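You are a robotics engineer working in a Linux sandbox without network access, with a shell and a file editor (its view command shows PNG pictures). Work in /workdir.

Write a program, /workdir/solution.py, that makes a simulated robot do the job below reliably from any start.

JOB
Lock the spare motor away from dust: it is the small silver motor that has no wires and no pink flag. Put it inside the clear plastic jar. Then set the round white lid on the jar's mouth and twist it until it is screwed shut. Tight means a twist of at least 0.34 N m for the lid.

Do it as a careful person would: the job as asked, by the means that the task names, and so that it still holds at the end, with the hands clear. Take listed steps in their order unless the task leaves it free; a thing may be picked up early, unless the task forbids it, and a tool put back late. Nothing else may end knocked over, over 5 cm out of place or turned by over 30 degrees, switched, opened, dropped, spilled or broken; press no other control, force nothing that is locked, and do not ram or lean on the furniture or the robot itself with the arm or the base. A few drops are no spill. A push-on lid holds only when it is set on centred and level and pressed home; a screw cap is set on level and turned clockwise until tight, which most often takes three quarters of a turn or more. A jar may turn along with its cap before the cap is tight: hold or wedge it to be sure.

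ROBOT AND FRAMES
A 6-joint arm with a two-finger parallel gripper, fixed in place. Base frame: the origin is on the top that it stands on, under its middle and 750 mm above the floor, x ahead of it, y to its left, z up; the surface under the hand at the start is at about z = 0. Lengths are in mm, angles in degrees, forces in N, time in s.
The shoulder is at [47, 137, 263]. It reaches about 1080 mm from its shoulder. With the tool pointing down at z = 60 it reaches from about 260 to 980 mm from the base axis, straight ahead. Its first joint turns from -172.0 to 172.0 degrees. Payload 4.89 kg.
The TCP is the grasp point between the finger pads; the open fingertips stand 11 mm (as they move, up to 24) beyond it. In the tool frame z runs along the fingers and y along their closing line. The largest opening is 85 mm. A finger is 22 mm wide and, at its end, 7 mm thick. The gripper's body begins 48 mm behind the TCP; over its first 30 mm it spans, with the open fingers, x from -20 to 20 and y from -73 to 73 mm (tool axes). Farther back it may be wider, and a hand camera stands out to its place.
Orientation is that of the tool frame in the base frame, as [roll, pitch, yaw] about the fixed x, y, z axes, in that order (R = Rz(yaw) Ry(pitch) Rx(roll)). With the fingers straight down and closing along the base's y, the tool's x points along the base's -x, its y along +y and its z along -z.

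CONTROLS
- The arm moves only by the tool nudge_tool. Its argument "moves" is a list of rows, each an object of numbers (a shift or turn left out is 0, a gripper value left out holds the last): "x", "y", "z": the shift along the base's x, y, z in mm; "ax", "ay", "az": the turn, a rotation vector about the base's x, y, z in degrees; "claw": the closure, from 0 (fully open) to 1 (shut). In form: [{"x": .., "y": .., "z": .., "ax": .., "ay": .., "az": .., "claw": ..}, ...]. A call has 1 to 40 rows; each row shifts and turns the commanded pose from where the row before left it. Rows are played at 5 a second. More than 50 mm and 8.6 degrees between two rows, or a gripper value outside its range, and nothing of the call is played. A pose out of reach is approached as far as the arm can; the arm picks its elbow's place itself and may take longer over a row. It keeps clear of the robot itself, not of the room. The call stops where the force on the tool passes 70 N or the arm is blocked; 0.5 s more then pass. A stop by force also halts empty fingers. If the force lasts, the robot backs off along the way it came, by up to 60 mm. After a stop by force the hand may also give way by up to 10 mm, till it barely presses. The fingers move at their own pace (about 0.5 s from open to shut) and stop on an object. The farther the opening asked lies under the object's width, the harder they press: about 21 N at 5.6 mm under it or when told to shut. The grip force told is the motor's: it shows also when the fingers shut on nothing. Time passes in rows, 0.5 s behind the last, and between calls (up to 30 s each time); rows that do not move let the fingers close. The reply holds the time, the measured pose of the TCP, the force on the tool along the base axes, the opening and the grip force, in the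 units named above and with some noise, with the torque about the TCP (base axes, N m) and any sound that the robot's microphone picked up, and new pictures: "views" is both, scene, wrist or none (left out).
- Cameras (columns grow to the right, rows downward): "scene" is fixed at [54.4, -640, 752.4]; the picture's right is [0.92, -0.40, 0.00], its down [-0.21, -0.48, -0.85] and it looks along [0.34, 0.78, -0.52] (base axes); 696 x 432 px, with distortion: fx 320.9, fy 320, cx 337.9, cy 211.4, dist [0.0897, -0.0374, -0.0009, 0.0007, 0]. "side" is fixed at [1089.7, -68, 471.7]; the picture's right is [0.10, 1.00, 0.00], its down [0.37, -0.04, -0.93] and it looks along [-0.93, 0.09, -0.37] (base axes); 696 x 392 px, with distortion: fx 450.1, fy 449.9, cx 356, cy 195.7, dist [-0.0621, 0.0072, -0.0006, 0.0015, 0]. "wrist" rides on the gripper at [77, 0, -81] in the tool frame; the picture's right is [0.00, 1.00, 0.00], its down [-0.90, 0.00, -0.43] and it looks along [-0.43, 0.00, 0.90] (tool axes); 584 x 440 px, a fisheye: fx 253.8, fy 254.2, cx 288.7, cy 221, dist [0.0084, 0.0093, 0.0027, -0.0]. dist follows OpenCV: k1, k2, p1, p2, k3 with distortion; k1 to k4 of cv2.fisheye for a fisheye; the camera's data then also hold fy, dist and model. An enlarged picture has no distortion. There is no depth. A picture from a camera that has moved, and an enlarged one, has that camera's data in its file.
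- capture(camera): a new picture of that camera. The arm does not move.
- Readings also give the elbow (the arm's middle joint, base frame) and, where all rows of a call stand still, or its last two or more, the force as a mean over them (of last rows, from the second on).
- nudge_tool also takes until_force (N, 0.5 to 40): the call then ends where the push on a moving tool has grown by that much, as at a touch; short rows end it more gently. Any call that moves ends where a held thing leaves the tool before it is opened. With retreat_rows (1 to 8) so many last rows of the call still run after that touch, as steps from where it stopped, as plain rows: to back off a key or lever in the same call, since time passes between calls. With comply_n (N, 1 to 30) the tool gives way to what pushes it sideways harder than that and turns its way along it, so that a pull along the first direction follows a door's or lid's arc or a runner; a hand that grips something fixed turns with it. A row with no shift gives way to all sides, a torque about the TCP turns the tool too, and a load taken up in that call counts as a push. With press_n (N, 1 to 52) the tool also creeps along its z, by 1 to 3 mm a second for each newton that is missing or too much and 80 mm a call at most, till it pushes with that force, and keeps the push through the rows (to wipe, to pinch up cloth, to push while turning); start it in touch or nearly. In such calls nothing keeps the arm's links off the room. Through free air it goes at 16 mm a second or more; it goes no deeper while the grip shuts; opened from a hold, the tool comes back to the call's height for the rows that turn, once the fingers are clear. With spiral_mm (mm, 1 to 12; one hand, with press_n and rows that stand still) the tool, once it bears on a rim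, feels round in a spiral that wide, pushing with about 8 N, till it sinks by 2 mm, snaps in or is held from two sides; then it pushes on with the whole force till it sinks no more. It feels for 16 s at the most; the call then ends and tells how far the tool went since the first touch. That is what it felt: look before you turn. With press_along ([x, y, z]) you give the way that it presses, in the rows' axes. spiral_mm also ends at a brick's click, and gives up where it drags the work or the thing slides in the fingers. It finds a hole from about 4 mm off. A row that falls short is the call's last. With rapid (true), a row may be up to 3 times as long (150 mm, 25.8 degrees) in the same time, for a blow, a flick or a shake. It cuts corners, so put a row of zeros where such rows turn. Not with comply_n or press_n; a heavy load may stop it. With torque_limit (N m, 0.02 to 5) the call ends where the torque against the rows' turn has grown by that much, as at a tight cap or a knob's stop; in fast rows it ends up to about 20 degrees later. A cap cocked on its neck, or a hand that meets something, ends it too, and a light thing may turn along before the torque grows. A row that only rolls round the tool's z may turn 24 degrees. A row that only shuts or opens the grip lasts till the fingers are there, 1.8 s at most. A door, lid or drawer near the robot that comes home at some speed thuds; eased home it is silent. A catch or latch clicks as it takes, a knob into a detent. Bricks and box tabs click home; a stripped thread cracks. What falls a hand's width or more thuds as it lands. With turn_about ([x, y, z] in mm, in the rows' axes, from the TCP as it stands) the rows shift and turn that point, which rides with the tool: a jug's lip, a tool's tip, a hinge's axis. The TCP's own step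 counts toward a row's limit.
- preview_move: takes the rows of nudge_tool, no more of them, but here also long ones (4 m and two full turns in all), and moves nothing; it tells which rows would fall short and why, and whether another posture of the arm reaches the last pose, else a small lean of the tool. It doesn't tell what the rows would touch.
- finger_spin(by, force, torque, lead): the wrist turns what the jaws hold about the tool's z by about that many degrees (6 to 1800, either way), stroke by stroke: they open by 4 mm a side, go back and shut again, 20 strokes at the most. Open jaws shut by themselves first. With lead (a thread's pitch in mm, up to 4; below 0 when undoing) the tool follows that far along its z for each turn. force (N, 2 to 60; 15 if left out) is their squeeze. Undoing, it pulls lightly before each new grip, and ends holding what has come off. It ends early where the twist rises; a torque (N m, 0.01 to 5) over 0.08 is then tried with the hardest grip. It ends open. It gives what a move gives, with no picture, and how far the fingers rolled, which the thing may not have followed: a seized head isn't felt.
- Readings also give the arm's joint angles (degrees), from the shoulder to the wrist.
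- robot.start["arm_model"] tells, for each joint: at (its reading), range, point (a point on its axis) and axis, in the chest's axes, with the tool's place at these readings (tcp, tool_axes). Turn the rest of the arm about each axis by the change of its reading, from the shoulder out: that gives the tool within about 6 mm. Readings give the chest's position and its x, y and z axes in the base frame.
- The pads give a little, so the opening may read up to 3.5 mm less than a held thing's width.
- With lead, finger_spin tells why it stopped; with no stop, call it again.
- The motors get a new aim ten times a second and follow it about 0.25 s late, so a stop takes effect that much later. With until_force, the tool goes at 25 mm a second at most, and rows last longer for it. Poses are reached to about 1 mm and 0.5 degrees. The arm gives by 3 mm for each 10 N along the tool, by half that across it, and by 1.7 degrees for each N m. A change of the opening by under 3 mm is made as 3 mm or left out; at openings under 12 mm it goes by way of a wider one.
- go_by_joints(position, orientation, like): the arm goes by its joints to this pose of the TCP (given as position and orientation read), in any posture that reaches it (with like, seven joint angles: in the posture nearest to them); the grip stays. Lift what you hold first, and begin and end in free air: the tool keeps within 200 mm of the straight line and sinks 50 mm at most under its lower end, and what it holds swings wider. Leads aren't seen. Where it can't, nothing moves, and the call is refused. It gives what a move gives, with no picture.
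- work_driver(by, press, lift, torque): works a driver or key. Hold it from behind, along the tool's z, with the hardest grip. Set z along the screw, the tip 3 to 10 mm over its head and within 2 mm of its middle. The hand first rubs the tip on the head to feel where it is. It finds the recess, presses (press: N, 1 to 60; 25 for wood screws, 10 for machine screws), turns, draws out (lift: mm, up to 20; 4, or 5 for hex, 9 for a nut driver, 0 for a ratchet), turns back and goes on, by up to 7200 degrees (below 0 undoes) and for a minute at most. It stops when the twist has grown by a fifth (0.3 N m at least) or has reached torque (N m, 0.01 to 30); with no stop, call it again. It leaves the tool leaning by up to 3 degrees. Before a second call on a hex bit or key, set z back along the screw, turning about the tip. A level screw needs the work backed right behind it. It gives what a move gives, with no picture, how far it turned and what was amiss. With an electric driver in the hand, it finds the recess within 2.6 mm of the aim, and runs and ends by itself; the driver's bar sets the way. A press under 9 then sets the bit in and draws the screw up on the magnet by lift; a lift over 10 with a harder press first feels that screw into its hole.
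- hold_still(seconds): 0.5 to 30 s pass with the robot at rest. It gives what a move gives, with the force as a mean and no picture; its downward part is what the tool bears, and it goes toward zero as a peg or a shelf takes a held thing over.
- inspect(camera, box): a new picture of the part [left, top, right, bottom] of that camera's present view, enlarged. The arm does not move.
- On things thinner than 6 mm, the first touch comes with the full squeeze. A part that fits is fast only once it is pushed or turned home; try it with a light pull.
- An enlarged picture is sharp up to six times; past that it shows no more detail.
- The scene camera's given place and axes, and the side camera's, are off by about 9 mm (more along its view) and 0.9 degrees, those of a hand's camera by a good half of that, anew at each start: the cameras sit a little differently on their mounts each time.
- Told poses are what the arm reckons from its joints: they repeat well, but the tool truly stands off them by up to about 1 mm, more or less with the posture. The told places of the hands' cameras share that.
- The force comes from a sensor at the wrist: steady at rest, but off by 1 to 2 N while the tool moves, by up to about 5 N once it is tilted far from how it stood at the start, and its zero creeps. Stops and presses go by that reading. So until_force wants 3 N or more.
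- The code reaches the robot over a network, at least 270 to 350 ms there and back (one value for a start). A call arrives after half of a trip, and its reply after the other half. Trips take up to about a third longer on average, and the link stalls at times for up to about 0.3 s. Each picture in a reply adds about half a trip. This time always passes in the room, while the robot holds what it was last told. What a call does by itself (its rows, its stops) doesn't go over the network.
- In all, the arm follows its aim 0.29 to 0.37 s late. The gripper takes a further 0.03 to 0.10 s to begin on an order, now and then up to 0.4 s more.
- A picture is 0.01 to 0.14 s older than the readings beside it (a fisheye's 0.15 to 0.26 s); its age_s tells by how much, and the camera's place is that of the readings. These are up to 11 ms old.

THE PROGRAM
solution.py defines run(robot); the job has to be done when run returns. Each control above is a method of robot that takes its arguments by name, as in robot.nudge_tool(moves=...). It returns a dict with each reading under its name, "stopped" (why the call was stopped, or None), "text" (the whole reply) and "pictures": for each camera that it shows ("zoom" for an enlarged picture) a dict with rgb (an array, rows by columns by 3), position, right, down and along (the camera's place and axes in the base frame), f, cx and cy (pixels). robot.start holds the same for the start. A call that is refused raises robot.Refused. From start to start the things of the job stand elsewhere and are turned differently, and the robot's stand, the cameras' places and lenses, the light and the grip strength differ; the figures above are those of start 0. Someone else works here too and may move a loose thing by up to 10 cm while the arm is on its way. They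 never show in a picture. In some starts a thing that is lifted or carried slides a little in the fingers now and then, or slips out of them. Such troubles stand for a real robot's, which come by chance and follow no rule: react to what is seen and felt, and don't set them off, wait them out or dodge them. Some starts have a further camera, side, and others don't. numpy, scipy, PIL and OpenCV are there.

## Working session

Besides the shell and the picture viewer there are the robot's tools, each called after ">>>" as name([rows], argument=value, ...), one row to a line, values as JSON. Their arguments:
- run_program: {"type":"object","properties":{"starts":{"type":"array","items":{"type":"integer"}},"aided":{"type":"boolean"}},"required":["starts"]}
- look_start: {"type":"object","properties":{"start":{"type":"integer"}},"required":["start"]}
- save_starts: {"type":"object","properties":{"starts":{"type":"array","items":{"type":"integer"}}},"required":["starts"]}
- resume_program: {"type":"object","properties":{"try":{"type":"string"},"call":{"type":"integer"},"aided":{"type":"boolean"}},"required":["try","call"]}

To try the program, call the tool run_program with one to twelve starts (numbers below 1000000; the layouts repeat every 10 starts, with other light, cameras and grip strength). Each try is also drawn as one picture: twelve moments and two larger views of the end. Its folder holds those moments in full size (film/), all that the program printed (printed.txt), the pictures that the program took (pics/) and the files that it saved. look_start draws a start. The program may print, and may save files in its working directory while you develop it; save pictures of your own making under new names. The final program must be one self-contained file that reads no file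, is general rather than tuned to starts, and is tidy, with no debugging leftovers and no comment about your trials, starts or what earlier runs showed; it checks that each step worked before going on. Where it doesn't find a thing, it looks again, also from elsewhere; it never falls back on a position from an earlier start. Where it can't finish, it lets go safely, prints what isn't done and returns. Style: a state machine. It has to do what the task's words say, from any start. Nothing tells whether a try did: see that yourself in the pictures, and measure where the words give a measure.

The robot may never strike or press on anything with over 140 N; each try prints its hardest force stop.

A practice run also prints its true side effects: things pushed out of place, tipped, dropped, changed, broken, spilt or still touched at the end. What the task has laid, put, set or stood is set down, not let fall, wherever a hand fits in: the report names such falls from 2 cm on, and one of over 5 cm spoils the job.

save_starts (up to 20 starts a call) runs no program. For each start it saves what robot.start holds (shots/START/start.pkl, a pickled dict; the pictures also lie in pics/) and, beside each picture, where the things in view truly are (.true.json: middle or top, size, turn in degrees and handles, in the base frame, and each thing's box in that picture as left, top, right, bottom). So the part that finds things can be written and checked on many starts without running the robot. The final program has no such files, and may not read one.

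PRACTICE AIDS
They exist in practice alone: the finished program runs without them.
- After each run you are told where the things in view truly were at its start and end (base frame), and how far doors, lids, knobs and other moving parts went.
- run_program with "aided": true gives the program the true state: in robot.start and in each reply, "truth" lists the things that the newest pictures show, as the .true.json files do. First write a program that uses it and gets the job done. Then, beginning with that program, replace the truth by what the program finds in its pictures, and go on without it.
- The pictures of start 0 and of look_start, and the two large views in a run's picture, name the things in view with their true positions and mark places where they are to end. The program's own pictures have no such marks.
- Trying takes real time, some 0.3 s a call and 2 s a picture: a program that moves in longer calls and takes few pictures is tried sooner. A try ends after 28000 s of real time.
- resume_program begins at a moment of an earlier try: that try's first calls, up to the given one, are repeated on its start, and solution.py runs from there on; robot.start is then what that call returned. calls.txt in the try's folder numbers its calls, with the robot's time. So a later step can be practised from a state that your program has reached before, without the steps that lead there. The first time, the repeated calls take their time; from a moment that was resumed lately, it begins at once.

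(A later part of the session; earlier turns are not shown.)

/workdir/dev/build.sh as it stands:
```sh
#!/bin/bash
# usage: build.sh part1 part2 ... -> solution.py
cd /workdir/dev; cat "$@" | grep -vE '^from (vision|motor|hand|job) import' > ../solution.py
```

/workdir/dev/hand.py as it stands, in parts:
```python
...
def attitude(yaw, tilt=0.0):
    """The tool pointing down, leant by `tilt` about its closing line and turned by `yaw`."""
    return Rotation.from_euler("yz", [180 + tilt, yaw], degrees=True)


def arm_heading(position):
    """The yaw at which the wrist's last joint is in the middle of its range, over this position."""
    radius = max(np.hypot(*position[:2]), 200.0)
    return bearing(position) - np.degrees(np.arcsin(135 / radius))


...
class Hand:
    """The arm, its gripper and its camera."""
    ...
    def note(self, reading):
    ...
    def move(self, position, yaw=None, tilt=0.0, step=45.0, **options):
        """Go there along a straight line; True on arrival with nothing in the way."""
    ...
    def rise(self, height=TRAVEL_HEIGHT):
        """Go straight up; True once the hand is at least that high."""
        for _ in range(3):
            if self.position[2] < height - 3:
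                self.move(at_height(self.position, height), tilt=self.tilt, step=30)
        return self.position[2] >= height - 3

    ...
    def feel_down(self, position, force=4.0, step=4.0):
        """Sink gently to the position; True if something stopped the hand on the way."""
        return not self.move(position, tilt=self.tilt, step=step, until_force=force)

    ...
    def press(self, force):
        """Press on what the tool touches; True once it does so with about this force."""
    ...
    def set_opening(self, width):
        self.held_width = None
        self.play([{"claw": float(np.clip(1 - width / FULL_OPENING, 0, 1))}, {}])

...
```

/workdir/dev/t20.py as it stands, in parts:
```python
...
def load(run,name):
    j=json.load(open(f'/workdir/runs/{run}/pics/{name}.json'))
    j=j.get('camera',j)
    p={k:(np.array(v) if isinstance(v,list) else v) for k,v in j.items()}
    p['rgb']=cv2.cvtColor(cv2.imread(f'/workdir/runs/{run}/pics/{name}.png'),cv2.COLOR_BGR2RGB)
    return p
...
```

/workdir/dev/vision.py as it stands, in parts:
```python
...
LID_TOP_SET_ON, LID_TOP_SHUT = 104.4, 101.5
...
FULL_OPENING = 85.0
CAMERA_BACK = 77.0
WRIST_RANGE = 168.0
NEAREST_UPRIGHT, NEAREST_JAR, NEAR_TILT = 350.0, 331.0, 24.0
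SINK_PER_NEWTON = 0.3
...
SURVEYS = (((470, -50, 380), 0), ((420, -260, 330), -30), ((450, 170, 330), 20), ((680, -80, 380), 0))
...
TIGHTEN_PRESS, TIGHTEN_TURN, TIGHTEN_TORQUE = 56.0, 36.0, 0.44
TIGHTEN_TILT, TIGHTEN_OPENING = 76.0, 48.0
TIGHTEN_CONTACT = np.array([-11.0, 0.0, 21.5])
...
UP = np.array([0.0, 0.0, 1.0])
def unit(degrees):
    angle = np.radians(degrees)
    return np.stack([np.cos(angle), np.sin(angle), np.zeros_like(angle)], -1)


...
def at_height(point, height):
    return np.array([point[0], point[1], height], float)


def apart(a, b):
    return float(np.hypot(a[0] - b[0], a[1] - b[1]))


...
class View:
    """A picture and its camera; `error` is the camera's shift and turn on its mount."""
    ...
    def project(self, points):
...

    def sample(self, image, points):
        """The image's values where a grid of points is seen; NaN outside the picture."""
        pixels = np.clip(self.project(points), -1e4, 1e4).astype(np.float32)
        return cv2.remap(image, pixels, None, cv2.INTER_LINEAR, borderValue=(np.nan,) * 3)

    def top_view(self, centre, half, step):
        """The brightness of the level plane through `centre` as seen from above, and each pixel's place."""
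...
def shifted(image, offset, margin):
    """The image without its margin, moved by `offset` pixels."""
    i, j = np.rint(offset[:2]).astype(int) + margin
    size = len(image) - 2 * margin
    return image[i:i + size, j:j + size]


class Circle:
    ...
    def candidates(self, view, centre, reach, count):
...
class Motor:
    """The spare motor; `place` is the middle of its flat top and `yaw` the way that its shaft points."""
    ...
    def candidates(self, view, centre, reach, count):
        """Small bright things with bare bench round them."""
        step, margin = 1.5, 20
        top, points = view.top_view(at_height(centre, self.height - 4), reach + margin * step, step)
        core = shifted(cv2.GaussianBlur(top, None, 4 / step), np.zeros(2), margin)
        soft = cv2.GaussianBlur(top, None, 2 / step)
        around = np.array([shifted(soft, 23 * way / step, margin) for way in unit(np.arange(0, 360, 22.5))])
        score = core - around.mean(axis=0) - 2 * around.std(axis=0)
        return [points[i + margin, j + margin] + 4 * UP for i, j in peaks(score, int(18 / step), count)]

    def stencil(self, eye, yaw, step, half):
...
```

View /tmp/m.png

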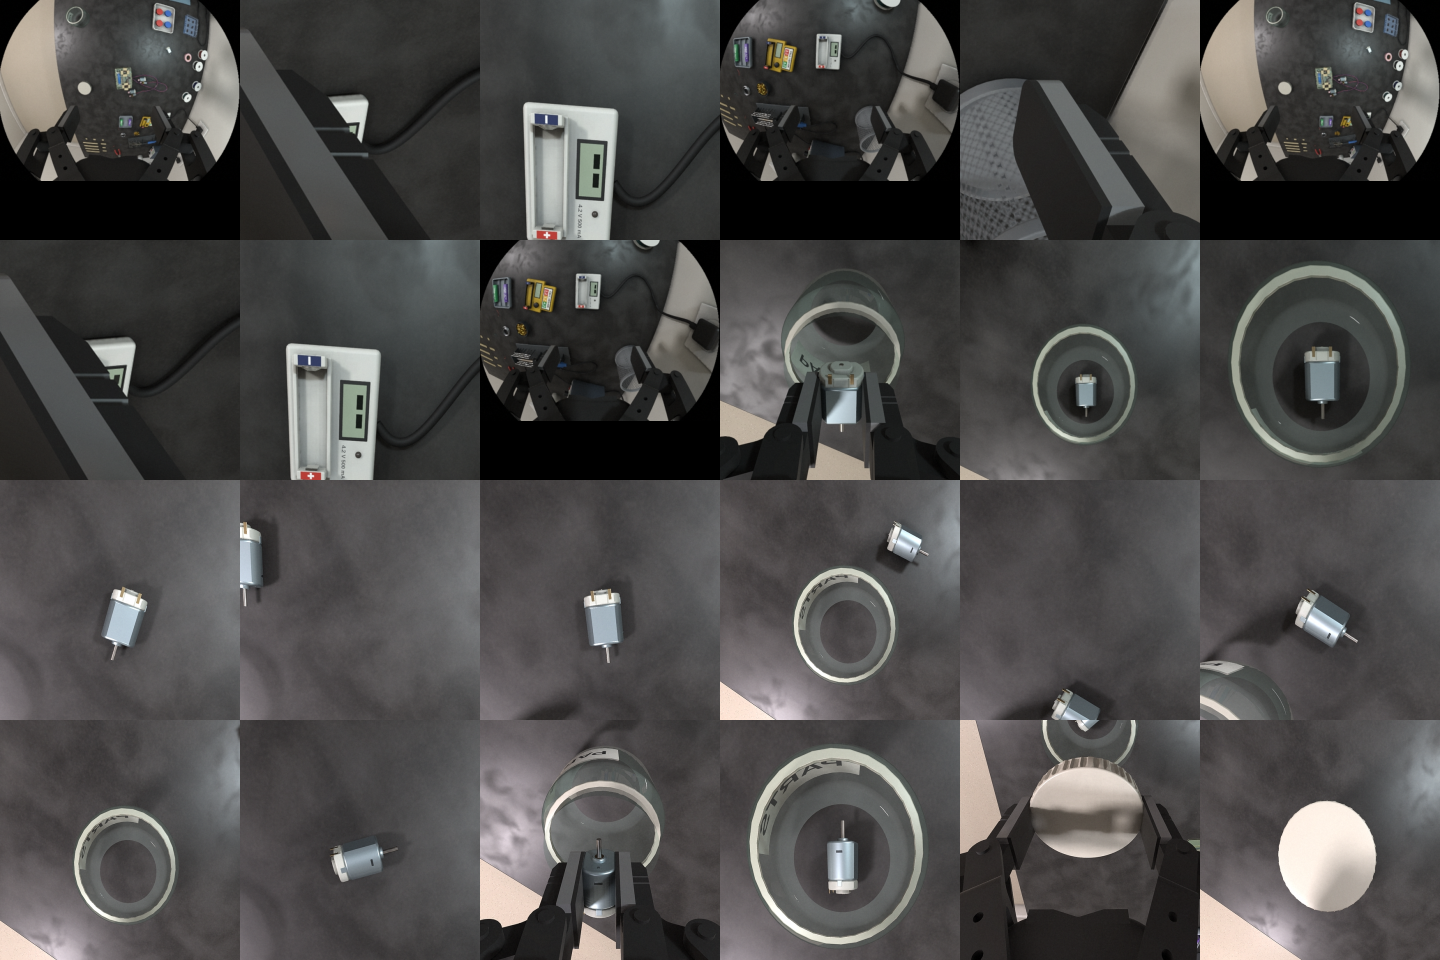

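```bash
cd /workdir; python3 - <<'E'
p='dev/vision.py'; s=open(p).read()
def rep(old,new):
    global s
    assert s.count(old)==1,(s.count(old),old)
    s=s.replace(old,new)
rep("CAMERA_BACK = 77.0\n","CAMERA_BACK = 77.0\nFINGERTIP_SLOPE = 0.1\n")
rep('''    def sample(self, image, points):
''','''    def among_fingers(self, points):
        """Which points are seen so low in the picture that the fingers may hide a part of what is there."""
        _, down, along = np.moveaxis((points - self.eye) @ self.axes.T, -1, 0)
        return down > FINGERTIP_SLOPE * along

    def sample(self, image, points):
''')
rep('''        score = core - around.mean(axis=0) - 2 * around.std(axis=0)
''','''        score = core - around.mean(axis=0) - 2 * around.std(axis=0)
        score[shifted(view.among_fingers(points), np.zeros(2), margin)] = 0
''')
open(p,'w').write(s)
E
cat > dev/t22.py <<'E'
import sys, glob, pickle
sys.path.insert(0,'/workdir/dev')
from t20 import *
from collections import Counter
m=Motor(); ranks=Counter()
for run,n,c in (('048_start119','029_wrist',0),('048_start119','053_wrist',0),('040_start104','099_wrist',2),('040_start104','141_wrist',2)):
    v=View(load(run,n),np.zeros(6)); print(run,n,[x[:2] for x in m.candidates(v,np.array(SURVEYS[c][0],float),400,4)])
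img=load('048_start119','029_wrist'); v=View(img,np.zeros(6)); _,pts=v.top_view(np.array([470.,-50,11]),400,2.0)
px=v.project(pts[v.among_fingers(pts)]).astype(int); im=img['rgb'][...,::-1].copy()
ok=(px[:,0]>=0)&(px[:,0]<584)&(px[:,1]>=0)&(px[:,1]<440); im[px[ok,1],px[ok,0],2]=160; cv2.imwrite('/tmp/m.png',im)
for f in sorted(glob.glob('runs/0[2-4]*/d*_find_things.pkl')):
    d=pickle.load(open(f,'rb'))
    if d['pic'].get('model')!='fisheye' or np.linalg.norm(np.array(d['last']['position'])-SURVEYS[0][0])>5: continue
    M=np.array(d['truth']['spare motor']['centre']); v=View(d['pic'],np.zeros(6))
    C=m.candidates(v,np.array(SURVEYS[0][0],float),400,4)
    r=[i for i,c in enumerate(C) if apart(c,M)<25]; ranks[r[0] if r else None]+=1
    if not r: print(f,M)
print(ranks)
E
python3 dev/t22.py
```

```text
048_start119 029_wrist [array([404.5, 178.5]), array([551.5,  69. ]), array([613. ,  25.5]), array([ 269.5, -207. ])]
048_start119 053_wrist [array([404.5, 178.5]), array([550. ,  70.5]), array([611.5,  25.5]), array([ 241., -201.])]
040_start104 099_wrist [array([356. ,  47.5]), array([666.5,  25. ]), array([599. ,  77.5]), array([638., 136.])]
040_start104 141_wrist [array([356. ,  47.5]), array([599.,  79.]), array([666.5,  26.5]), array([638., 136.])]
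Counter({0: 90})
```

View /tmp/m.png

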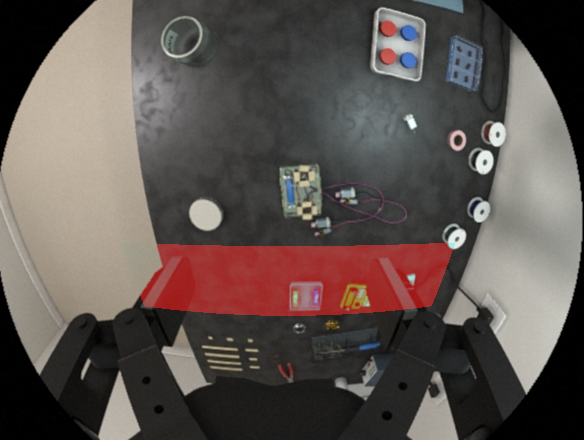

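```bash
cd /workdir; dev/build.sh vision.py hand.py job.py; awk 'length>120' solution.py; python3 -c "import solution"; cp solution.py dev/final_c.py; md5sum solution.py
```

```text
c387490d1b00af5dcffd50d8eb068a17  solution.py
```

>>> run_program(starts=[220,221,222,223,224,225,226,227,228,229], aided=false)

```text
start 220: the program ran to its end; ended at 216 s after 115 calls; force stops 0; side effects: none; picture: runs/049_start220/film.png
truly, at the start (base frame, mm): spare motor middle [369.0, 73.0, 8.0], turned -39.0 degrees; parts jar middle [299.0, -161.0, 49.0], turned -100.0 degrees
truly, at the end (base frame, mm): spare motor middle [299.0, -163.0, 12.0], turned -164.0 degrees; parts jar middle [300.0, -164.0, 49.0], turned -122.0 degrees; lid middle [300.0, -164.0, 94.0], turned 96.0 degrees; left pad reverse key middle [519.0, -29.0, 25.0], slid to -0.0 (shut 0.0, open 2.0); left pad outer key middle [504.0, -16.0, 25.0], slid to -0.0 (shut 0.0, open 2.0); left pad inner key middle [532.0, -15.0, 25.0], slid to -0.0 (shut 0.0, open 2.0); left pad forward key middle [517.0, -2.0, 25.0], slid to -0.0 (shut 0.0, open 2.0); lithium cell middle [553.0, -40.0, 9.0], turned 6.0 degrees; remote control lid middle [550.0, -20.0, 20.0], turned to -0.0 degrees (shut 0.0, open 125.0); remote control middle [551.0, -18.0, 10.0], turned 6.0 degrees; right pad inner key middle [572.0, -9.0, 25.0], slid to -0.0 (shut 0.0, open 2.0); right pad reverse key middle [585.0, -22.0, 25.0], slid to -0.0 (shut 0.0, open 2.0); right pad forward key middle [583.0, 6.0, 25.0], slid to -0.0 (shut 0.0, open 2.0); right pad outer key middle [597.0, -7.0, 25.0], slid to -0.0 (shut 0.0, open 2.0); bottle cap middle [291.0, 130.0, 10.0], turned 30.0 degrees; far small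 motor flag middle [554.0, 70.0, 8.0], turned to 0.0 degrees (shut 0.0, open 360.0)
truly, parts that move: left pad outer key slides from 0 (shut) to 2 (open) mm: -0 at the start, -0 to -0 on the way, -0 at the end; left pad reverse key slides from 0 (shut) to 2 (open) mm: -0 at the start, -0 to -0 on the way, -0 at the end; left pad forward key slides from 0 (shut) to 2 (open) mm: -0 at the start, -0 to -0 on the way, -0 at the end; left pad inner key slides from 0 (shut) to 2 (open) mm: -0 at the start, -0 to -0 on the way, -0 at the end; remote control lid turns from 0 (shut) to 125 (open) degrees: -0 at the start, -0 to -0 on the way, -0 at the end; right pad inner key slides from 0 (shut) to 2 (open) mm: -0 at the start, -0 to -0 on the way, -0 at the end; right pad reverse key slides from 0 (shut) to 2 (open) mm: -0 at the start, -0 to -0 on the way, -0 at the end; right pad forward key slides from 0 (shut) to 2 (open) mm: -0 at the start, -0 to -0 on the way, -0 at the end
state: calibrate
state: find things
state: pick motor
state: put motor
state: check motor
state: pick lid
state: set lid
state: run down
state: tighten
state: check lid
done

start 221: the program ran to its end; ended at 207 s after 111 calls; force stops 0; side effects: none; picture: runs/049_start221/film.png
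truly, at the start (base frame, mm): spare motor middle [456.0, 73.0, 8.0], turned 145.0 degrees; parts jar middle [462.0, -311.0, 49.0], turned 84.0 degrees
truly, at the end (base frame, mm): spare motor middle [450.0, -319.0, 12.0], turned 10.0 degrees; parts jar middle [463.0, -313.0, 49.0], turned 50.0 degrees; lid middle [463.0, -313.0, 94.0], turned 120.0 degrees; left pad reverse key middle [569.0, -29.0, 25.0], slid to -0.0 (shut 0.0, open 2.0); lithium cell middle [603.0, -40.0, 9.0], turned 6.0 degrees; left pad outer key middle [554.0, -16.0, 25.0], slid to -0.0 (shut 0.0, open 2.0); left pad inner key middle [582.0, -15.0, 25.0], slid to -0.0 (shut 0.0, open 2.0); remote control lid middle [600.0, -20.0, 20.0], turned to -0.0 degrees (shut 0.0, open 125.0); right pad reverse key middle [635.0, -22.0, 25.0], slid to -0.0 (shut 0.0, open 2.0); left pad forward key middle [567.0, -2.0, 25.0], slid to -0.0 (shut 0.0, open 2.0); remote control middle [601.0, -18.0, 10.0], turned 6.0 degrees; right pad inner key middle [622.0, -9.0, 25.0], slid to -0.0 (shut 0.0, open 2.0); right pad outer key middle [647.0, -7.0, 25.0], slid to -0.0 (shut 0.0, open 2.0)
truly, parts that move: left pad outer key slides from 0 (shut) to 2 (open) mm: -0 at the start, -0 to -0 on the way, -0 at the end; left pad reverse key slides from 0 (shut) to 2 (open) mm: -0 at the start, -0 to -0 on the way, -0 at the end; left pad forward key slides from 0 (shut) to 2 (open) mm: -0 at the start, -0 to -0 on the way, -0 at the end; left pad inner key slides from 0 (shut) to 2 (open) mm: -0 at the start, -0 to -0 on the way, -0 at the end; remote control lid turns from 0 (shut) to 125 (open) degrees: -0 at the start, -0 to -0 on the way, -0 at the end; right pad inner key slides from 0 (shut)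 to 2 (open) mm: -0 at the start, -0 to -0 on the way, -0 at the end; right pad reverse key slides from 0 (shut) to 2 (open) mm: -0 at the start, -0 to -0 on the way, -0 at the end; right pad forward key slides from 0 (shut) to 2 (open) mm: -0 at the start, -0 to -0 on the way, -0 at the end
state: calibrate
state: find things
state: pick motor
state: put motor
state: check motor
state: pick lid
state: set lid
state: run down
state: tighten
state: check lid
done

start 222: the program ran to its end; ended at 210 s after 116 calls; force stops 0; side effects: none; picture: runs/049_start222/film.png
truly, at the start (base frame, mm): spare motor middle [479.0, 185.0, 8.0], turned -55.0 degrees; parts jar middle [300.0, -260.0, 49.0], turned -90.0 degrees; lid middle [600.0, -210.0, 8.0], turned 0.0 degrees
truly, at the end (base frame, mm): spare motor middle [350.0, -230.0, 12.0], turned -158.0 degrees; parts jar middle [351.0, -232.0, 49.0], turned -107.0 degrees; lid middle [351.0, -232.0, 94.0], turned 107.0 degrees; left pad reverse key middle [519.0, -29.0, 25.0], slid to -0.0 (shut 0.0, open 2.0); left pad outer key middle [504.0, -16.0, 25.0], slid to -0.0 (shut 0.0, open 2.0); left pad inner key middle [532.0, -15.0, 25.0], slid to -0.0 (shut 0.0, open 2.0); lithium cell middle [553.0, -40.0, 9.0], turned 6.0 degrees; left pad forward key middle [517.0, -2.0, 25.0], slid to -0.0 (shut 0.0, open 2.0); remote control lid middle [550.0, -20.0, 20.0], turned to -0.0 degrees (shut 0.0, open 125.0); remote control middle [551.0, -18.0, 10.0], turned 6.0 degrees; right pad reverse key middle [585.0, -22.0, 25.0], slid to -0.0 (shut 0.0, open 2.0); right pad inner key middle [572.0, -9.0, 25.0], slid to -0.0 (shut 0.0, open 2.0); right pad outer key middle [597.0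, -7.0, 25.0], slid to -0.0 (shut 0.0, open 2.0); right pad forward key middle [583.0, 6.0, 25.0], slid to -0.0 (shut 0.0, open 2.0)
truly, parts that move: left pad outer key slides from 0 (shut) to 2 (open) mm: -0 at the start, -0 to -0 on the way, -0 at the end; left pad reverse key slides from 0 (shut) to 2 (open) mm: -0 at the start, -0 to -0 on the way, -0 at the end; left pad forward key slides from 0 (shut) to 2 (open) mm: -0 at the start, -0 to -0 on the way, -0 at the end; left pad inner key slides from 0 (shut) to 2 (open) mm: -0 at the start, -0 to -0 on the way, -0 at the end; remote control lid turns from 0 (shut) to 125 (open) degrees: -0 at the start, -0 to -0 on the way, -0 at the end; right pad inner key slides from 0 (shut) to 2 (open) mm: -0 at the start, -0 to -0 on the way, -0 at the end; right pad reverse key slides from 0 (shut) to 2 (open) mm: -0 at the start, -0 to -0 on the way, -0 at the end; right pad forward key slides from 0 (shut) to 2 (open) mm: -0 at the start, -0 to -0 on the way, -0 at the end
state: calibrate
state: find things
state: pick motor
state: put motor
state: check motor
state: pick lid
state: set lid
state: run down
state: tighten
state: check lid
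done

start 223: the program ran to its end; ended at 212 s after 113 calls; force stops 0; side effects: none; picture: runs/049_start223/film.png
truly, at the start (base frame, mm): spare motor middle [488.0, 1.0, 8.0], turned -21.0 degrees; parts jar middle [321.0, -109.0, 49.0], turned 9.0 degrees
truly, at the end (base frame, mm): spare motor middle [318.0, -109.0, 12.0], turned -147.0 degrees; parts jar middle [320.0, -110.0, 49.0], turned -6.0 degrees; lid middle [320.0, -110.0, 94.0], turned 94.0 degrees; left pad outer key middle [554.0, -16.0, 25.0], slid to -0.0 (shut 0.0, open 2.0); left pad reverse key middle [569.0, -29.0, 25.0], slid to -0.0 (shut 0.0, open 2.0); left pad forward key middle [567.0, -2.0, 25.0], slid to -0.0 (shut 0.0, open 2.0); left pad inner key middle [582.0, -15.0, 25.0], slid to -0.0 (shut 0.0, open 2.0); remote control lid middle [600.0, -20.0, 20.0], turned to -0.0 degrees (shut 0.0, open 125.0); lithium cell middle [603.0, -40.0, 9.0], turned 6.0 degrees; remote control middle [601.0, -18.0, 10.0], turned 6.0 degrees; right pad inner key middle [622.0, -9.0, 25.0], slid to -0.0 (shut 0.0, open 2.0); right pad reverse key middle [635.0, -22.0, 25.0], slid to -0.0 (shut 0.0, open 2.0); bottle cap middle [341.0, 130.0, 10.0], turned 30.0 degrees; right pad forward key middle [633.0, 6.0, 25.0], slid to -0.0 (shut 0.0, open 2.0); right pad outer key middle [647.0, -7.0, 25.0], slid to -0.0 (shut 0.0, open 2.0); bottle cap middle [287.0, 130.0, 10.0], turned 0.0 degrees
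truly, parts that move: left pad outer key slides from 0 (shut) to 2 (open) mm: -0 at the start, -0 to -0 on the way, -0 at the end; left pad reverse key slides from 0 (shut) to 2 (open) mm: -0 at the start, -0 to -0 on the way, -0 at the end; left pad forward key slides from 0 (shut) to 2 (open) mm: -0 at the start, -0 to -0 on the way, -0 at the end; left pad inner key slides from 0 (shut) to 2 (open) mm: -0 at the start, -0 to -0 on the way, -0 at the end; remote control lid turns from 0 (shut) to 125 (open) degrees: -0 at the start, -0 to -0 on the way, -0 at the end; right pad inner key slides from 0 (shut) to 2 (open) mm: -0 at the start, -0 to -0 on the way, -0 at the end; right pad reverse key slides from 0 (shut) to 2 (open) mm: -0 at the start, -0 to -0 on the way, -0 at the end; right pad forward key slides from 0 (shut) to 2 (open) mm: -0 at the start, -0 to -0 on the way, -0 at the end
state: calibrate
state: find things
state: pick motor
state: put motor
state: check motor
state: pick lid
state: set lid
state: run down
state: tighten
state: check lid
done

start 224: the program ran to its end; ended at 208 s after 112 calls; force stops 0; side effects: none; picture: runs/049_start224/film.png
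truly, at the start (base frame, mm): spare motor middle [409.0, 59.0, 8.0], turned -59.0 degrees; parts jar middle [287.0, -205.0, 49.0], turned -3.0 degrees; right pad inner key middle [622.0, -9.0, 25.0], slid to -0.0 (shut 0.0, open 2.0); right pad reverse key middle [635.0, -22.0, 25.0], slid to -0.0 (shut 0.0, open 2.0); left pad inner key middle [582.0, -15.0, 25.0], slid to -0.0 (shut 0.0, open 2.0); right pad forward key middle [633.0, 6.0, 25.0], slid to -0.0 (shut 0.0, open 2.0); right pad outer key middle [647.0, -7.0, 25.0], slid to -0.0 (shut 0.0, open 2.0); left pad reverse key middle [569.0, -29.0, 25.0], slid to -0.0 (shut 0.0, open 2.0); left pad forward key middle [567.0, -2.0, 25.0], slid to -0.0 (shut 0.0, open 2.0); remote control lid middle [600.0, -20.0, 20.0], turned to -0.0 degrees (shut 0.0, open 125.0); left pad outer key middle [554.0, -16.0, 25.0], slid to -0.0 (shut 0.0, open 2.0); lithium cell middle [603.0, -40.0, 9.0], turned 6.0 degrees; remote control middle [601.0, -18.0, 10.0], turned 6.0 degrees; near small motor middle [667.0, 31.0, 8.0], turned -172.0 degrees; far small motor middle [604.0, 75.0, 8.0], turned -176.0 degrees; near gear motor middle [686.0, 37.0, 5.0], turned -154.0 degrees
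truly, at the end (base frame, mm): spare motor middle [285.0, -204.0, 12.0], turned -165.0 degrees; parts jar middle [286.0, -205.0, 49.0], turned -19.0 degrees; lid middle [286.0, -205.0, 94.0], turned 108.0 degrees; left pad outer key middle [554.0, -16.0, 25.0], slid to -0.0 (shut 0.0, open 2.0); left pad reverse key middle [569.0, -29.0, 25.0], slid to -0.0 (shut 0.0, open 2.0); left pad forward key middle [567.0, -2.0, 25.0], slid to -0.0 (shut 0.0, open 2.0); left pad inner key middle [582.0, -15.0, 25.0], slid to -0.0 (shut 0.0, open 2.0); lithium cell middle [603.0, -40.0, 9.0], turned 6.0 degrees; remote control lid middle [600.0, -20.0, 20.0], turned to -0.0 degrees (shut 0.0, open 125.0); remote control middle [601.0, -18.0, 10.0], turned 6.0 degrees
truly, parts that move: right pad inner key slides from 0 (shut) to 2 (open) mm: -0 at the start, -0 to -0 on the way, -0 at the end; right pad reverse key slides from 0 (shut) to 2 (open) mm: -0 at the start, -0 to -0 on the way, -0 at the end; left pad inner key slides from 0 (shut) to 2 (open) mm: -0 at the start, -0 to -0 on the way, -0 at the end; right pad forward key slides from 0 (shut) to 2 (open) mm: -0 at the start, -0 to -0 on the way, -0 at the end; right pad outer key slides from 0 (shut) to 2 (open) mm: -0 at the start, -0 to -0 on the way, -0 at the end; left pad reverse key slides from 0 (shut) to 2 (open) mm: -0 at the start, -0 to -0 on the way, -0 at the end; left pad forward key slides from 0 (shut) to 2 (open) mm: -0 at the start, -0 to -0 on the way, -0 at the end; remote control lid turns from 0 (shut) to 125 (open) degrees: -0 at the start, -0 to -0 on the way, -0 at the end
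state: calibrate
state: find things
state: pick motor
state: put motor
state: check motor
state: pick lid
state: set lid
state: run down
state: tighten
state: check lid
done

start 225: the program ran to its end; ended at 243 s after 134 calls; force stops 0; side effects: none; picture: runs/049_start225/film.png
truly, at the start (base frame, mm): spare motor middle [486.0, 54.0, 8.0], turned -19.0 degrees; parts jar middle [369.0, -205.0, 49.0], turned -147.0 degrees
truly, at the end (base frame, mm): spare motor middle [370.0, -208.0, 12.0], turned -167.0 degrees; parts jar middle [370.0, -208.0, 49.0], turned -177.0 degrees; lid middle [370.0, -208.0, 94.0], turned 93.0 degrees; left pad reverse key middle [569.0, -29.0, 25.0], slid to -0.0 (shut 0.0, open 2.0); left pad outer key middle [554.0, -16.0, 25.0], slid to -0.0 (shut 0.0, open 2.0); left pad inner key middle [582.0, -15.0, 25.0], slid to -0.0 (shut 0.0, open 2.0); left pad forward key middle [567.0, -2.0, 25.0], slid to -0.0 (shut 0.0, open 2.0); lithium cell middle [603.0, -40.0, 9.0], turned 6.0 degrees; remote control lid middle [600.0, -20.0, 20.0], turned to -0.0 degrees (shut 0.0, open 125.0); remote control middle [601.0, -18.0, 10.0], turned 6.0 degrees; right pad reverse key middle [635.0, -22.0, 25.0], slid to -0.0 (shut 0.0, open 2.0); right pad inner key middle [622.0, -9.0, 25.0], slid to -0.0 (shut 0.0, open 2.0); right pad outer key middle [647.0, -7.0, 25.0], slid to -0.0 (shut 0.0, open 2.0); right pad forward key middle [633.0, 6.0, 25.0], slid to -0.0 (shut 0.0, open 2.0)
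truly, parts that move: left pad outer key slides from 0 (shut) to 2 (open) mm: -0 at the start, -0 to -0 on the way, -0 at the end; left pad reverse key slides from 0 (shut) to 2 (open) mm: -0 at the start, -0 to -0 on the way, -0 at the end; left pad forward key slides from 0 (shut) to 2 (open) mm: -0 at the start, -0 to -0 on the way, -0 at the end; left pad inner key slides from 0 (shut) to 2 (open) mm: -0 at the start, -0 to -0 on the way, -0 at the end; remote control lid turns from 0 (shut) to 125 (open) degrees: -0 at the start, -0 to -0 on the way, -0 at the end; right pad inner key slides from 0 (shut) to 2 (open) mm: -0 at the start, -0 to -0 on the way, -0 at the end; right pad reverse key slides from 0 (shut) to 2 (open) mm: -0 at the start, -0 to -0 on the way, -0 at the end; right pad forward key slides from 0 (shut) to 2 (open) mm: -0 at the start, -0 to -0 on the way, -0 at the end
state: calibrate
state: find things
state: pick motor
state: put motor
state: check motor
state: pick lid
state: set lid
state: put back
state: pick lid
state: set lid
state: run down
state: tighten
state: check lid
done

start 226: the program ran to its end; ended at 213 s after 119 calls; force stops 0; side effects: none; picture: runs/049_start226/film.png
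truly, at the start (base frame, mm): spare motor middle [419.0, -58.0, 8.0], turned 84.0 degrees; parts jar middle [256.0, -213.0, 49.0], turned 57.0 degrees; lid middle [550.0, -210.0, 8.0], turned 0.0 degrees
truly, at the end (base frame, mm): spare motor middle [347.0, -226.0, 12.0], turned 24.0 degrees; parts jar middle [346.0, -223.0, 49.0], turned 40.0 degrees; lid middle [346.0, -223.0, 94.0], turned 105.0 degrees; left pad reverse key middle [469.0, -29.0, 25.0], slid to -0.0 (shut 0.0, open 2.0); left pad outer key middle [454.0, -16.0, 25.0], slid to -0.0 (shut 0.0, open 2.0); lithium cell middle [503.0, -40.0, 9.0], turned 6.0 degrees; left pad inner key middle [482.0, -15.0, 25.0], slid to -0.0 (shut 0.0, open 2.0); remote control lid middle [500.0, -20.0, 20.0], turned to -0.0 degrees (shut 0.0, open 125.0); left pad forward key middle [467.0, -2.0, 25.0], slid to -0.0 (shut 0.0, open 2.0); right pad reverse key middle [535.0, -22.0, 25.0], slid to -0.0 (shut 0.0, open 2.0); remote control middle [501.0, -18.0, 10.0], turned 6.0 degrees; right pad inner key middle [522.0, -9.0, 25.0], slid to -0.0 (shut 0.0, open 2.0); right pad outer key middle [547.0, -7.0, 25.0], slid to -0.0 (shut 0.0, open 2.0); right pad forward key middle [533.0, 6.0, 25.0], slid to -0.0 (shut 0.0, open 2.0); near small motor flag middle [567.0, 26.0, 8.0], turned to -0.0 degrees (shut 0.0, open 360.0); near small motor middle [567.0, 31.0, 8.0], turned -172.0 degrees
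truly, parts that move: left pad reverse key slides from 0 (shut) to 2 (open) mm: -0 at the start, -0 to -0 on the way, -0 at the end; left pad inner key slides from 0 (shut) to 2 (open) mm: -0 at the start, -0 to -0 on the way, -0 at the end; left pad outer key slides from 0 (shut) to 2 (open) mm: -0 at the start, -0 to -0 on the way, -0 at the end; left pad forward key slides from 0 (shut) to 2 (open) mm: -0 at the start, -0 to -0 on the way, -0 at the end; right pad inner key slides from 0 (shut) to 2 (open) mm: -0 at the start, -0 to -0 on the way, -0 at the end; right pad reverse key slides from 0 (shut) to 2 (open) mm: -0 at the start, -0 to -0 on the way, -0 at the end; remote control lid turns from 0 (shut) to 125 (open) degrees: -0 at the start, -0 to -0 on the way, -0 at the end; right pad forward key slides from 0 (shut) to 2 (open) mm: -0 at the start, -0 to -0 on the way, -0 at the end
state: calibrate
state: find things
state: pick motor
state: put motor
state: check motor
state: pick lid
state: set lid
state: run down
state: tighten
state: check lid
done

start 227: the program ran to its end; ended at 229 s after 128 calls; force stops 0; side effects: none; picture: runs/049_start227/film.png
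truly, at the start (base frame, mm): spare motor middle [375.0, -50.0, 8.0], turned -137.0 degrees; parts jar middle [364.0, -214.0, 49.0], turned -103.0 degrees
truly, at the end (base frame, mm): spare motor middle [365.0, -213.0, 12.0], turned -163.0 degrees; parts jar middle [366.0, -215.0, 49.0], turned -127.0 degrees; lid middle [366.0, -215.0, 94.0], turned 99.0 degrees; left pad reverse key middle [569.0, -29.0, 25.0], slid to -0.0 (shut 0.0, open 2.0); left pad outer key middle [554.0, -16.0, 25.0], slid to -0.0 (shut 0.0, open 2.0); left pad inner key middle [582.0, -15.0, 25.0], slid to -0.0 (shut 0.0, open 2.0); left pad forward key middle [567.0, -2.0, 25.0], slid to -0.0 (shut 0.0, open 2.0); lithium cell middle [603.0, -40.0, 9.0], turned 6.0 degrees; remote control lid middle [600.0, -20.0, 20.0], turned to -0.0 degrees (shut 0.0, open 125.0); remote control middle [601.0, -18.0, 10.0], turned 6.0 degrees; right pad reverse key middle [635.0, -22.0, 25.0], slid to -0.0 (shut 0.0, open 2.0); right pad inner key middle [622.0, -9.0, 25.0], slid to -0.0 (shut 0.0, open 2.0); right pad outer key middle [647.0, -7.0, 25.0], slid to -0.0 (shut 0.0, open 2.0); right pad forward key middle [633.0, 6.0, 25.0], slid to -0.0 (shut 0.0, open 2.0)
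truly, parts that move: left pad outer key slides from 0 (shut) to 2 (open) mm: -0 at the start, -0 to -0 on the way, -0 at the end; left pad reverse key slides from 0 (shut) to 2 (open) mm: -0 at the start, -0 to -0 on the way, -0 at the end; left pad forward key slides from 0 (shut) to 2 (open) mm: -0 at the start, -0 to -0 on the way, -0 at the end; left pad inner key slides from 0 (shut) to 2 (open) mm: -0 at the start, -0 to -0 on the way, -0 at the end; remote control lid turns from 0 (shut) to 125 (open) degrees: -0 at the start, -0 to -0 on the way, -0 at the end; right pad inner key slides from 0 (shut) to 2 (open) mm: -0 at the start, -0 to -0 on the way, -0 at the end; right pad reverse key slides from 0 (shut) to 2 (open) mm: -0 at the start, -0 to -0 on the way, -0 at the end; right pad forward key slides from 0 (shut) to 2 (open) mm: -0 at the start, -0 to -0 on the way, -0 at the end
state: calibrate
state: find things
state: pick motor
state: pick motor
state: put motor
state: check motor
state: pick lid
state: set lid
state: run down
state: tighten
state: check lid
done

start 228: the program ran to its end; ended at 204 s after 115 calls; force stops 0; side effects: none; picture: runs/049_start228/film.png
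truly, at the start (base frame, mm): spare motor middle [536.0, -90.0, 8.0], turned 168.0 degrees; parts jar middle [425.0, -214.0, 49.0], turned -95.0 degrees; lid middle [600.0, -210.0, 8.0], turned 0.0 degrees
truly, at the end (base frame, mm): spare motor middle [429.0, -213.0, 12.0], turned -151.0 degrees; parts jar middle [428.0, -214.0, 49.0], turned -113.0 degrees; lid middle [428.0, -214.0, 94.0], turned 106.0 degrees; left pad reverse key middle [519.0, -29.0, 25.0], slid to -0.0 (shut 0.0, open 2.0); left pad outer key middle [504.0, -16.0, 25.0], slid to -0.0 (shut 0.0, open 2.0); lithium cell middle [553.0, -40.0, 9.0], turned 6.0 degrees; left pad inner key middle [532.0, -15.0, 25.0], slid to -0.0 (shut 0.0, open 2.0); remote control lid middle [550.0, -20.0, 20.0], turned to -0.0 degrees (shut 0.0, open 125.0); right pad reverse key middle [585.0, -22.0, 25.0], slid to -0.0 (shut 0.0, open 2.0); left pad forward key middle [517.0, -2.0, 25.0], slid to -0.0 (shut 0.0, open 2.0); right pad inner key middle [572.0, -9.0, 25.0], slid to -0.0 (shut 0.0, open 2.0); remote control middle [551.0, -18.0, 10.0], turned 6.0 degrees; right pad outer key middle [597.0, -7.0, 25.0], slid to -0.0 (shut 0.0, open 2.0); right pad forward key middle [583.0, 6.0, 25.0], slid to -0.0 (shut 0.0, open 2.0); near small motor flag middle [617.0, 26.0, 8.0], turned to -0.0 degrees (shut 0.0, open 360.0); near small motor middle [617.0, 31.0, 8.0], turned -172.0 degrees
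truly, parts that move: left pad outer key slides from 0 (shut) to 2 (open) mm: -0 at the start, -0 to -0 on the way, -0 at the end; left pad reverse key slides from 0 (shut) to 2 (open) mm: -0 at the start, -0 to -0 on the way, -0 at the end; left pad forward key slides from 0 (shut) to 2 (open) mm: -0 at the start, -0 to -0 on the way, -0 at the end; left pad inner key slides from 0 (shut) to 2 (open) mm: -0 at the start, -0 to -0 on the way, -0 at the end; remote control lid turns from 0 (shut) to 125 (open) degrees: -0 at the start, -0 to -0 on the way, -0 at the end; right pad inner key slides from 0 (shut) to 2 (open) mm: -0 at the start, -0 to -0 on the way, -0 at the end; right pad reverse key slides from 0 (shut) to 2 (open) mm: -0 at the start, -0 to -0 on the way, -0 at the end; right pad forward key slides from 0 (shut) to 2 (open) mm: -0 at the start, -0 to -0 on the way, -0 at the end
state: calibrate
state: find things
state: pick motor
state: put motor
state: check motor
state: pick lid
state: set lid
state: run down
state: tighten
state: check lid
done

start 229: the program ran to its end; ended at 207 s after 110 calls; force stops 0; side effects: none; picture: runs/049_start229/film.png
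truly, at the start (base frame, mm): spare motor middle [408.0, 184.0, 8.0], turned -58.0 degrees; parts jar middle [276.0, -206.0, 49.0], turned 12.0 degrees
truly, at the end (base frame, mm): spare motor middle [275.0, -205.0, 12.0], turned 177.0 degrees; parts jar middle [275.0, -206.0, 49.0], turned -22.0 degrees; lid middle [275.0, -206.0, 94.0], turned 92.0 degrees; left pad reverse key middle [519.0, -29.0, 25.0], slid to -0.0 (shut 0.0, open 2.0); left pad outer key middle [504.0, -16.0, 25.0], slid to -0.0 (shut 0.0, open 2.0); left pad inner key middle [532.0, -15.0, 25.0], slid to -0.0 (shut 0.0, open 2.0); left pad forward key middle [517.0, -2.0, 25.0], slid to -0.0 (shut 0.0, open 2.0); lithium cell middle [553.0, -40.0, 9.0], turned 6.0 degrees; remote control lid middle [550.0, -20.0, 20.0], turned to -0.0 degrees (shut 0.0, open 125.0); remote control middle [551.0, -18.0, 10.0], turned 6.0 degrees; right pad inner key middle [572.0, -9.0, 25.0], slid to -0.0 (shut 0.0, open 2.0); right pad reverse key middle [585.0, -22.0, 25.0], slid to -0.0 (shut 0.0, open 2.0); right pad forward key middle [583.0, 6.0, 25.0], slid to -0.0 (shut 0.0, open 2.0); right pad outer key middle [597.0, -7.0, 25.0], slid to -0.0 (shut 0.0, open 2.0)
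truly, parts that move: left pad outer key slides from 0 (shut) to 2 (open) mm: -0 at the start, -0 to -0 on the way, -0 at the end; left pad reverse key slides from 0 (shut) to 2 (open) mm: -0 at the start, -0 to -0 on the way, -0 at the end; left pad forward key slides from 0 (shut) to 2 (open) mm: -0 at the start, -0 to -0 on the way, -0 at the end; left pad inner key slides from 0 (shut) to 2 (open) mm: -0 at the start, -0 to -0 on the way, -0 at the end; remote control lid turns from 0 (shut) to 125 (open) degrees: -0 at the start, -0 to -0 on the way, -0 at the end; right pad inner key slides from 0 (shut) to 2 (open) mm: -0 at the start, -0 to -0 on the way, -0 at the end; right pad reverse key slides from 0 (shut) to 2 (open) mm: -0 at the start, -0 to -0 on the way, -0 at the end; right pad forward key slides from 0 (shut) to 2 (open) mm: -0 at the start, -0 to -0 on the way, -0 at the end
state: calibrate
state: find things
state: pick motor
state: put motor
state: check motor
state: pick lid
state: set lid
state: run down
state: tighten
state: check lid
done
```

```bash
cd /workdir; cat > dev/probe.py <<'E'


def run(robot):
    def truth():
        r = robot.capture(camera="wrist")
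        return r, {t["name"]: t for t in r["truth"]}
    r, before = truth()
    robot.start["pictures"] = r["pictures"]
    hand = Hand(robot)
    place = at_height(before["lid"]["centre"], LID_TOP_SHUT)
    hand.set_opening(TIGHTEN_OPENING)
    yaw = arm_heading(place) + 25
    on_lid = place - attitude(yaw, TIGHTEN_TILT).apply(TIGHTEN_CONTACT)
    hand.move(on_lid + 45 * UP, yaw, TIGHTEN_TILT)
    hand.feel_down(on_lid - 4 * UP, force=6)
    hand.press(TIGHTEN_PRESS)
    zero = robot.hold_still(seconds=0.6)["wrist_torque"][2]
    pivot = hand.rotation.apply(TIGHTEN_CONTACT)
    torques = []
    for _ in range(12):
        r = robot.nudge_tool(moves=[{"az": -0.6}, {}, {}], turn_about=pivot.tolist())
        hand.note(r)
        torques.append(round(float(r["wrist_torque"][2] - np.cross(pivot / 1000, r["contact_force"])[2]), 2))
        if abs(torques[-1]) >= 0.35:
            break
    hand.rise(190)
    hand.move(at_height(place + CAMERA_BACK * unit(yaw - 25), 200), yaw - 25)
    _, after = truth()
    print("PROBE zero", zero, "torques", torques, "lid-jar before", before["lid"]["yaw"] - before["parts jar"]["yaw"],
          "after", after["lid"]["yaw"] - after["parts jar"]["yaw"])
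E
dev/build.sh vision.py hand.py probe.py
for s in 225 227; do echo "== $s"; awk '{d=$2-p; p=$2; printf "%s:%s%.0f ", $1, substr($4,1,1), d}' runs/049_start$s/calls.txt | cut -d' ' -f32-100; ls runs/049_start$s/pics | grep png | sed -n 14,40p | tr '\n' ' '; echo; done
```

```text
== 225
32:n3 33:n1 34:i0 35:n2 36:n3 37:n4 38:n1 39:n3 40:n2 41:n2 42:n4 43:n2 44:n1 45:i0 46:n4 47:n1 48:n2 49:n2 50:n2 51:n2 52:n1 53:i0 54:i1 55:n2 56:n3 57:n1 58:i0 59:i0 60:n2 61:n5 62:n1 63:i0 64:n3 65:n2 66:n2 67:n2 68:n2 69:n1 70:i0 71:i0 72:n2 73:n2 74:n4 75:n1 76:n4 77:n2 78:n2 79:n1 80:n2 81:n1 82:i0 83:i0 84:n2 85:n5 86:n1 87:i0 88:n3 89:n2 90:n2 91:n2 92:n2 93:n1 94:i0 95:i0 96:n2 97:n1 98:n3 99:i0 100:n2
034_zoom.png 038_zoom.png 042_zoom.png 057_zoom.png 067_zoom.png 068_zoom.png 073_zoom.png 074_zoom.png 080_zoom.png 088_zoom.png 089_zoom.png 103_zoom.png 104_zoom.png 109_zoom.png 117_zoom.png 118_zoom.png 123_zoom.png 130_zoom.png 135_zoom.png 147_zoom.png 162_zoom.png 
== 227
32:n2 33:n1 34:i0 35:n2 36:n2 37:n4 38:n1 39:n3 40:n2 41:n2 42:n2 43:n2 44:n1 45:i0 46:c1 47:i0 48:n2 49:n1 50:i0 51:n2 52:n2 53:n4 54:n1 55:n3 56:n2 57:n2 58:n2 59:n2 60:n1 61:i0 62:n4 63:n1 64:n2 65:n2 66:n2 67:n2 68:n1 69:i0 70:i0 71:n2 72:n3 73:n1 74:i0 75:i0 76:n2 77:n5 78:n1 79:i0 80:n3 81:n2 82:n2 83:n2 84:n2 85:n1 86:i0 87:i1 88:n2 89:n1 90:n1 91:n4 92:i0 93:n2 94:n2 95:n1 96:n2 97:n1 98:i0 99:n5 100:n2
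035_zoom.png 039_zoom.png 042_zoom.png 057_zoom.png 058_wrist.png 059_zoom.png 063_zoom.png 077_zoom.png 088_zoom.png 089_zoom.png 094_zoom.png 095_zoom.png 100_zoom.png 108_zoom.png 109_zoom.png 115_zoom.png 122_zoom.png 127_zoom.png 141_zoom.png 157_zoom.png 
```

>>> resume_program(try="049_start222", call=116, aided=true)

```text
start 222: the program ran to its end; ended at 250 s after 23 calls; force stops 0; side effects: none; picture: runs/050_start222/film.png
truly, at the start (base frame, mm): spare motor middle [479.0, 185.0, 8.0], turned -55.0 degrees; parts jar middle [300.0, -260.0, 49.0], turned -90.0 degrees; lid middle [600.0, -210.0, 8.0], turned 0.0 degrees
truly, at the end (base frame, mm): spare motor middle [351.0, -230.0, 12.0], turned -165.0 degrees; parts jar middle [351.0, -231.0, 49.0], turned -114.0 degrees; lid middle [351.0, -231.0, 94.0], turned 100.0 degrees; left pad reverse key middle [519.0, -29.0, 25.0], slid to -0.0 (shut 0.0, open 2.0); left pad outer key middle [504.0, -16.0, 25.0], slid to -0.0 (shut 0.0, open 2.0); lithium cell middle [553.0, -40.0, 9.0], turned 6.0 degrees; left pad inner key middle [532.0, -15.0, 25.0], slid to -0.0 (shut 0.0, open 2.0); left pad forward key middle [517.0, -2.0, 25.0], slid to -0.0 (shut 0.0, open 2.0); remote control lid middle [550.0, -20.0, 20.0], turned to -0.0 degrees (shut 0.0, open 125.0); remote control middle [551.0, -18.0, 10.0], turned 6.0 degrees; right pad reverse key middle [585.0, -22.0, 25.0], slid to -0.0 (shut 0.0, open 2.0); right pad inner key middle [572.0, -9.0, 25.0], slid to -0.0 (shut 0.0, open 2.0); right pad outer key middle [597.0, -7.0, 25.0], slid to -0.0 (shut 0.0, open 2.0); right pad forward key middle [583.0, 6.0, 25.0], slid to -0.0 (shut 0.0, open 2.0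); near small motor flag middle [617.0, 26.0, 8.0], turned to -0.0 degrees (shut 0.0, open 360.0); near small motor middle [617.0, 31.0, 8.0], turned -172.0 degrees
truly, parts that move: left pad outer key slides from 0 (shut) to 2 (open) mm: -0 at the start, -0 to -0 on the way, -0 at the end; left pad reverse key slides from 0 (shut) to 2 (open) mm: -0 at the start, -0 to -0 on the way, -0 at the end; left pad forward key slides from 0 (shut) to 2 (open) mm: -0 at the start, -0 to -0 on the way, -0 at the end; left pad inner key slides from 0 (shut) to 2 (open) mm: -0 at the start, -0 to -0 on the way, -0 at the end; remote control lid turns from 0 (shut) to 125 (open) degrees: -0 at the start, -0 to -0 on the way, -0 at the end; right pad inner key slides from 0 (shut) to 2 (open) mm: -0 at the start, -0 to -0 on the way, -0 at the end; right pad reverse key slides from 0 (shut) to 2 (open) mm: -0 at the start, -0 to -0 on the way, -0 at the end; right pad forward key slides from 0 (shut) to 2 (open) mm: -0 at the start, -0 to -0 on the way, -0 at the end
PROBE zero -0.04 torques [-0.03, 0.03, -0.01, 0.04, -0.04, 0.01, -0.02, -0.07, -0.02, -0.06, -0.02, -0.07] lid-jar before 214.0 after 214.0
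```

>>> resume_program(try="049_start225", call=134, aided=true)

```text
start 225: the program ran to its end; ended at 265 s after 12 calls; force stops 0; side effects: none; picture: runs/051_start225/film.png
truly, at the start (base frame, mm): spare motor middle [486.0, 54.0, 8.0], turned -19.0 degrees; parts jar middle [369.0, -205.0, 49.0], turned -147.0 degrees
truly, at the end (base frame, mm): spare motor middle [370.0, -208.0, 12.0], turned -168.0 degrees; parts jar middle [370.0, -209.0, 49.0], turned -178.0 degrees; lid middle [370.0, -209.0, 94.0], turned 93.0 degrees; left pad reverse key middle [569.0, -29.0, 25.0], slid to -0.0 (shut 0.0, open 2.0); left pad outer key middle [554.0, -16.0, 25.0], slid to -0.0 (shut 0.0, open 2.0); left pad inner key middle [582.0, -15.0, 25.0], slid to -0.0 (shut 0.0, open 2.0); lithium cell middle [603.0, -40.0, 9.0], turned 6.0 degrees; left pad forward key middle [567.0, -2.0, 25.0], slid to -0.0 (shut 0.0, open 2.0); remote control lid middle [600.0, -20.0, 20.0], turned to -0.0 degrees (shut 0.0, open 125.0); remote control middle [601.0, -18.0, 10.0], turned 6.0 degrees; right pad reverse key middle [635.0, -22.0, 25.0], slid to -0.0 (shut 0.0, open 2.0); right pad inner key middle [622.0, -9.0, 25.0], slid to -0.0 (shut 0.0, open 2.0); right pad outer key middle [647.0, -7.0, 25.0], slid to -0.0 (shut 0.0, open 2.0); right pad forward key middle [633.0, 6.0, 25.0], slid to -0.0 (shut 0.0, open 2.0); near small motor middle [667.0, 31.0, 8.0], turned -172.0 degrees; far small motor flag middle [604.0, 70.0, 8.0], turned to 0.0 degrees (shut 0.0, open 360.0)
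truly, parts that move: left pad outer key slides from 0 (shut) to 2 (open) mm: -0 at the start, -0 to -0 on the way, -0 at the end; left pad reverse key slides from 0 (shut) to 2 (open) mm: -0 at the start, -0 to -0 on the way, -0 at the end; left pad forward key slides from 0 (shut) to 2 (open) mm: -0 at the start, -0 to -0 on the way, -0 at the end; left pad inner key slides from 0 (shut) to 2 (open) mm: -0 at the start, -0 to -0 on the way, -0 at the end; remote control lid turns from 0 (shut) to 125 (open) degrees: -0 at the start, -0 to -0 on the way, -0 at the end; right pad inner key slides from 0 (shut) to 2 (open) mm: -0 at the start, -0 to -0 on the way, -0 at the end; right pad reverse key slides from 0 (shut) to 2 (open) mm: -0 at the start, -0 to -0 on the way, -0 at the end; right pad forward key slides from 0 (shut) to 2 (open) mm: -0 at the start, -0 to -0 on the way, -0 at the end
PROBE zero 0.44 torques [0.57] lid-jar before 270.0 after 271.0
```

>>> resume_program(try="049_start221", call=111, aided=true)

```text
start 221: the program ran to its end; ended at 249 s after 24 calls; force stops 0; side effects: none; picture: runs/052_start221/film.png
truly, at the start (base frame, mm): spare motor middle [456.0, 73.0, 8.0], turned 145.0 degrees; parts jar middle [462.0, -311.0, 49.0], turned 84.0 degrees
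truly, at the end (base frame, mm): spare motor middle [450.0, -318.0, 12.0], turned 3.0 degrees; parts jar middle [463.0, -313.0, 49.0], turned 43.0 degrees; lid middle [463.0, -313.0, 94.0], turned 113.0 degrees; left pad reverse key middle [569.0, -29.0, 25.0], slid to -0.0 (shut 0.0, open 2.0); lithium cell middle [603.0, -40.0, 9.0], turned 6.0 degrees; left pad outer key middle [554.0, -16.0, 25.0], slid to -0.0 (shut 0.0, open 2.0); left pad inner key middle [582.0, -15.0, 25.0], slid to -0.0 (shut 0.0, open 2.0); remote control lid middle [600.0, -20.0, 20.0], turned to -0.0 degrees (shut 0.0, open 125.0); right pad reverse key middle [635.0, -22.0, 25.0], slid to -0.0 (shut 0.0, open 2.0); remote control middle [601.0, -18.0, 10.0], turned 6.0 degrees; left pad forward key middle [567.0, -2.0, 25.0], slid to -0.0 (shut 0.0, open 2.0); right pad inner key middle [622.0, -9.0, 25.0], slid to -0.0 (shut 0.0, open 2.0); right pad outer key middle [647.0, -7.0, 25.0], slid to -0.0 (shut 0.0, open 2.0); right pad forward key middle [633.0, 6.0, 25.0], slid to -0.0 (shut 0.0, open 2.0)
truly, parts that move: left pad outer key slides from 0 (shut) to 2 (open) mm: -0 at the start, -0 to -0 on the way, -0 at the end; left pad reverse key slides from 0 (shut) to 2 (open) mm: -0 at the start, -0 to -0 on the way, -0 at the end; left pad forward key slides from 0 (shut) to 2 (open) mm: -0 at the start, -0 to -0 on the way, -0 at the end; left pad inner key slides from 0 (shut) to 2 (open) mm: -0 at the start, -0 to -0 on the way, -0 at the end; remote control lid turns from 0 (shut) to 125 (open) degrees: -0 at the start, -0 to -0 on the way, -0 at the end; right pad inner key slides from 0 (shut) to 2 (open) mm: -0 at the start, -0 to -0 on the way, -0 at the end; right pad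 reverse key slides from 0 (shut) to 2 (open) mm: -0 at the start, -0 to -0 on the way, -0 at the end; right pad forward key slides from 0 (shut) to 2 (open) mm: -0 at the start, -0 to -0 on the way, -0 at the end
PROBE zero 0.02 torques [0.03, 0.12, 0.04, 0.12, 0.01, 0.14, 0.17, 0.07, 0.11, 0.15, 0.08, 0.13] lid-jar before 70.0 after 70.0
```

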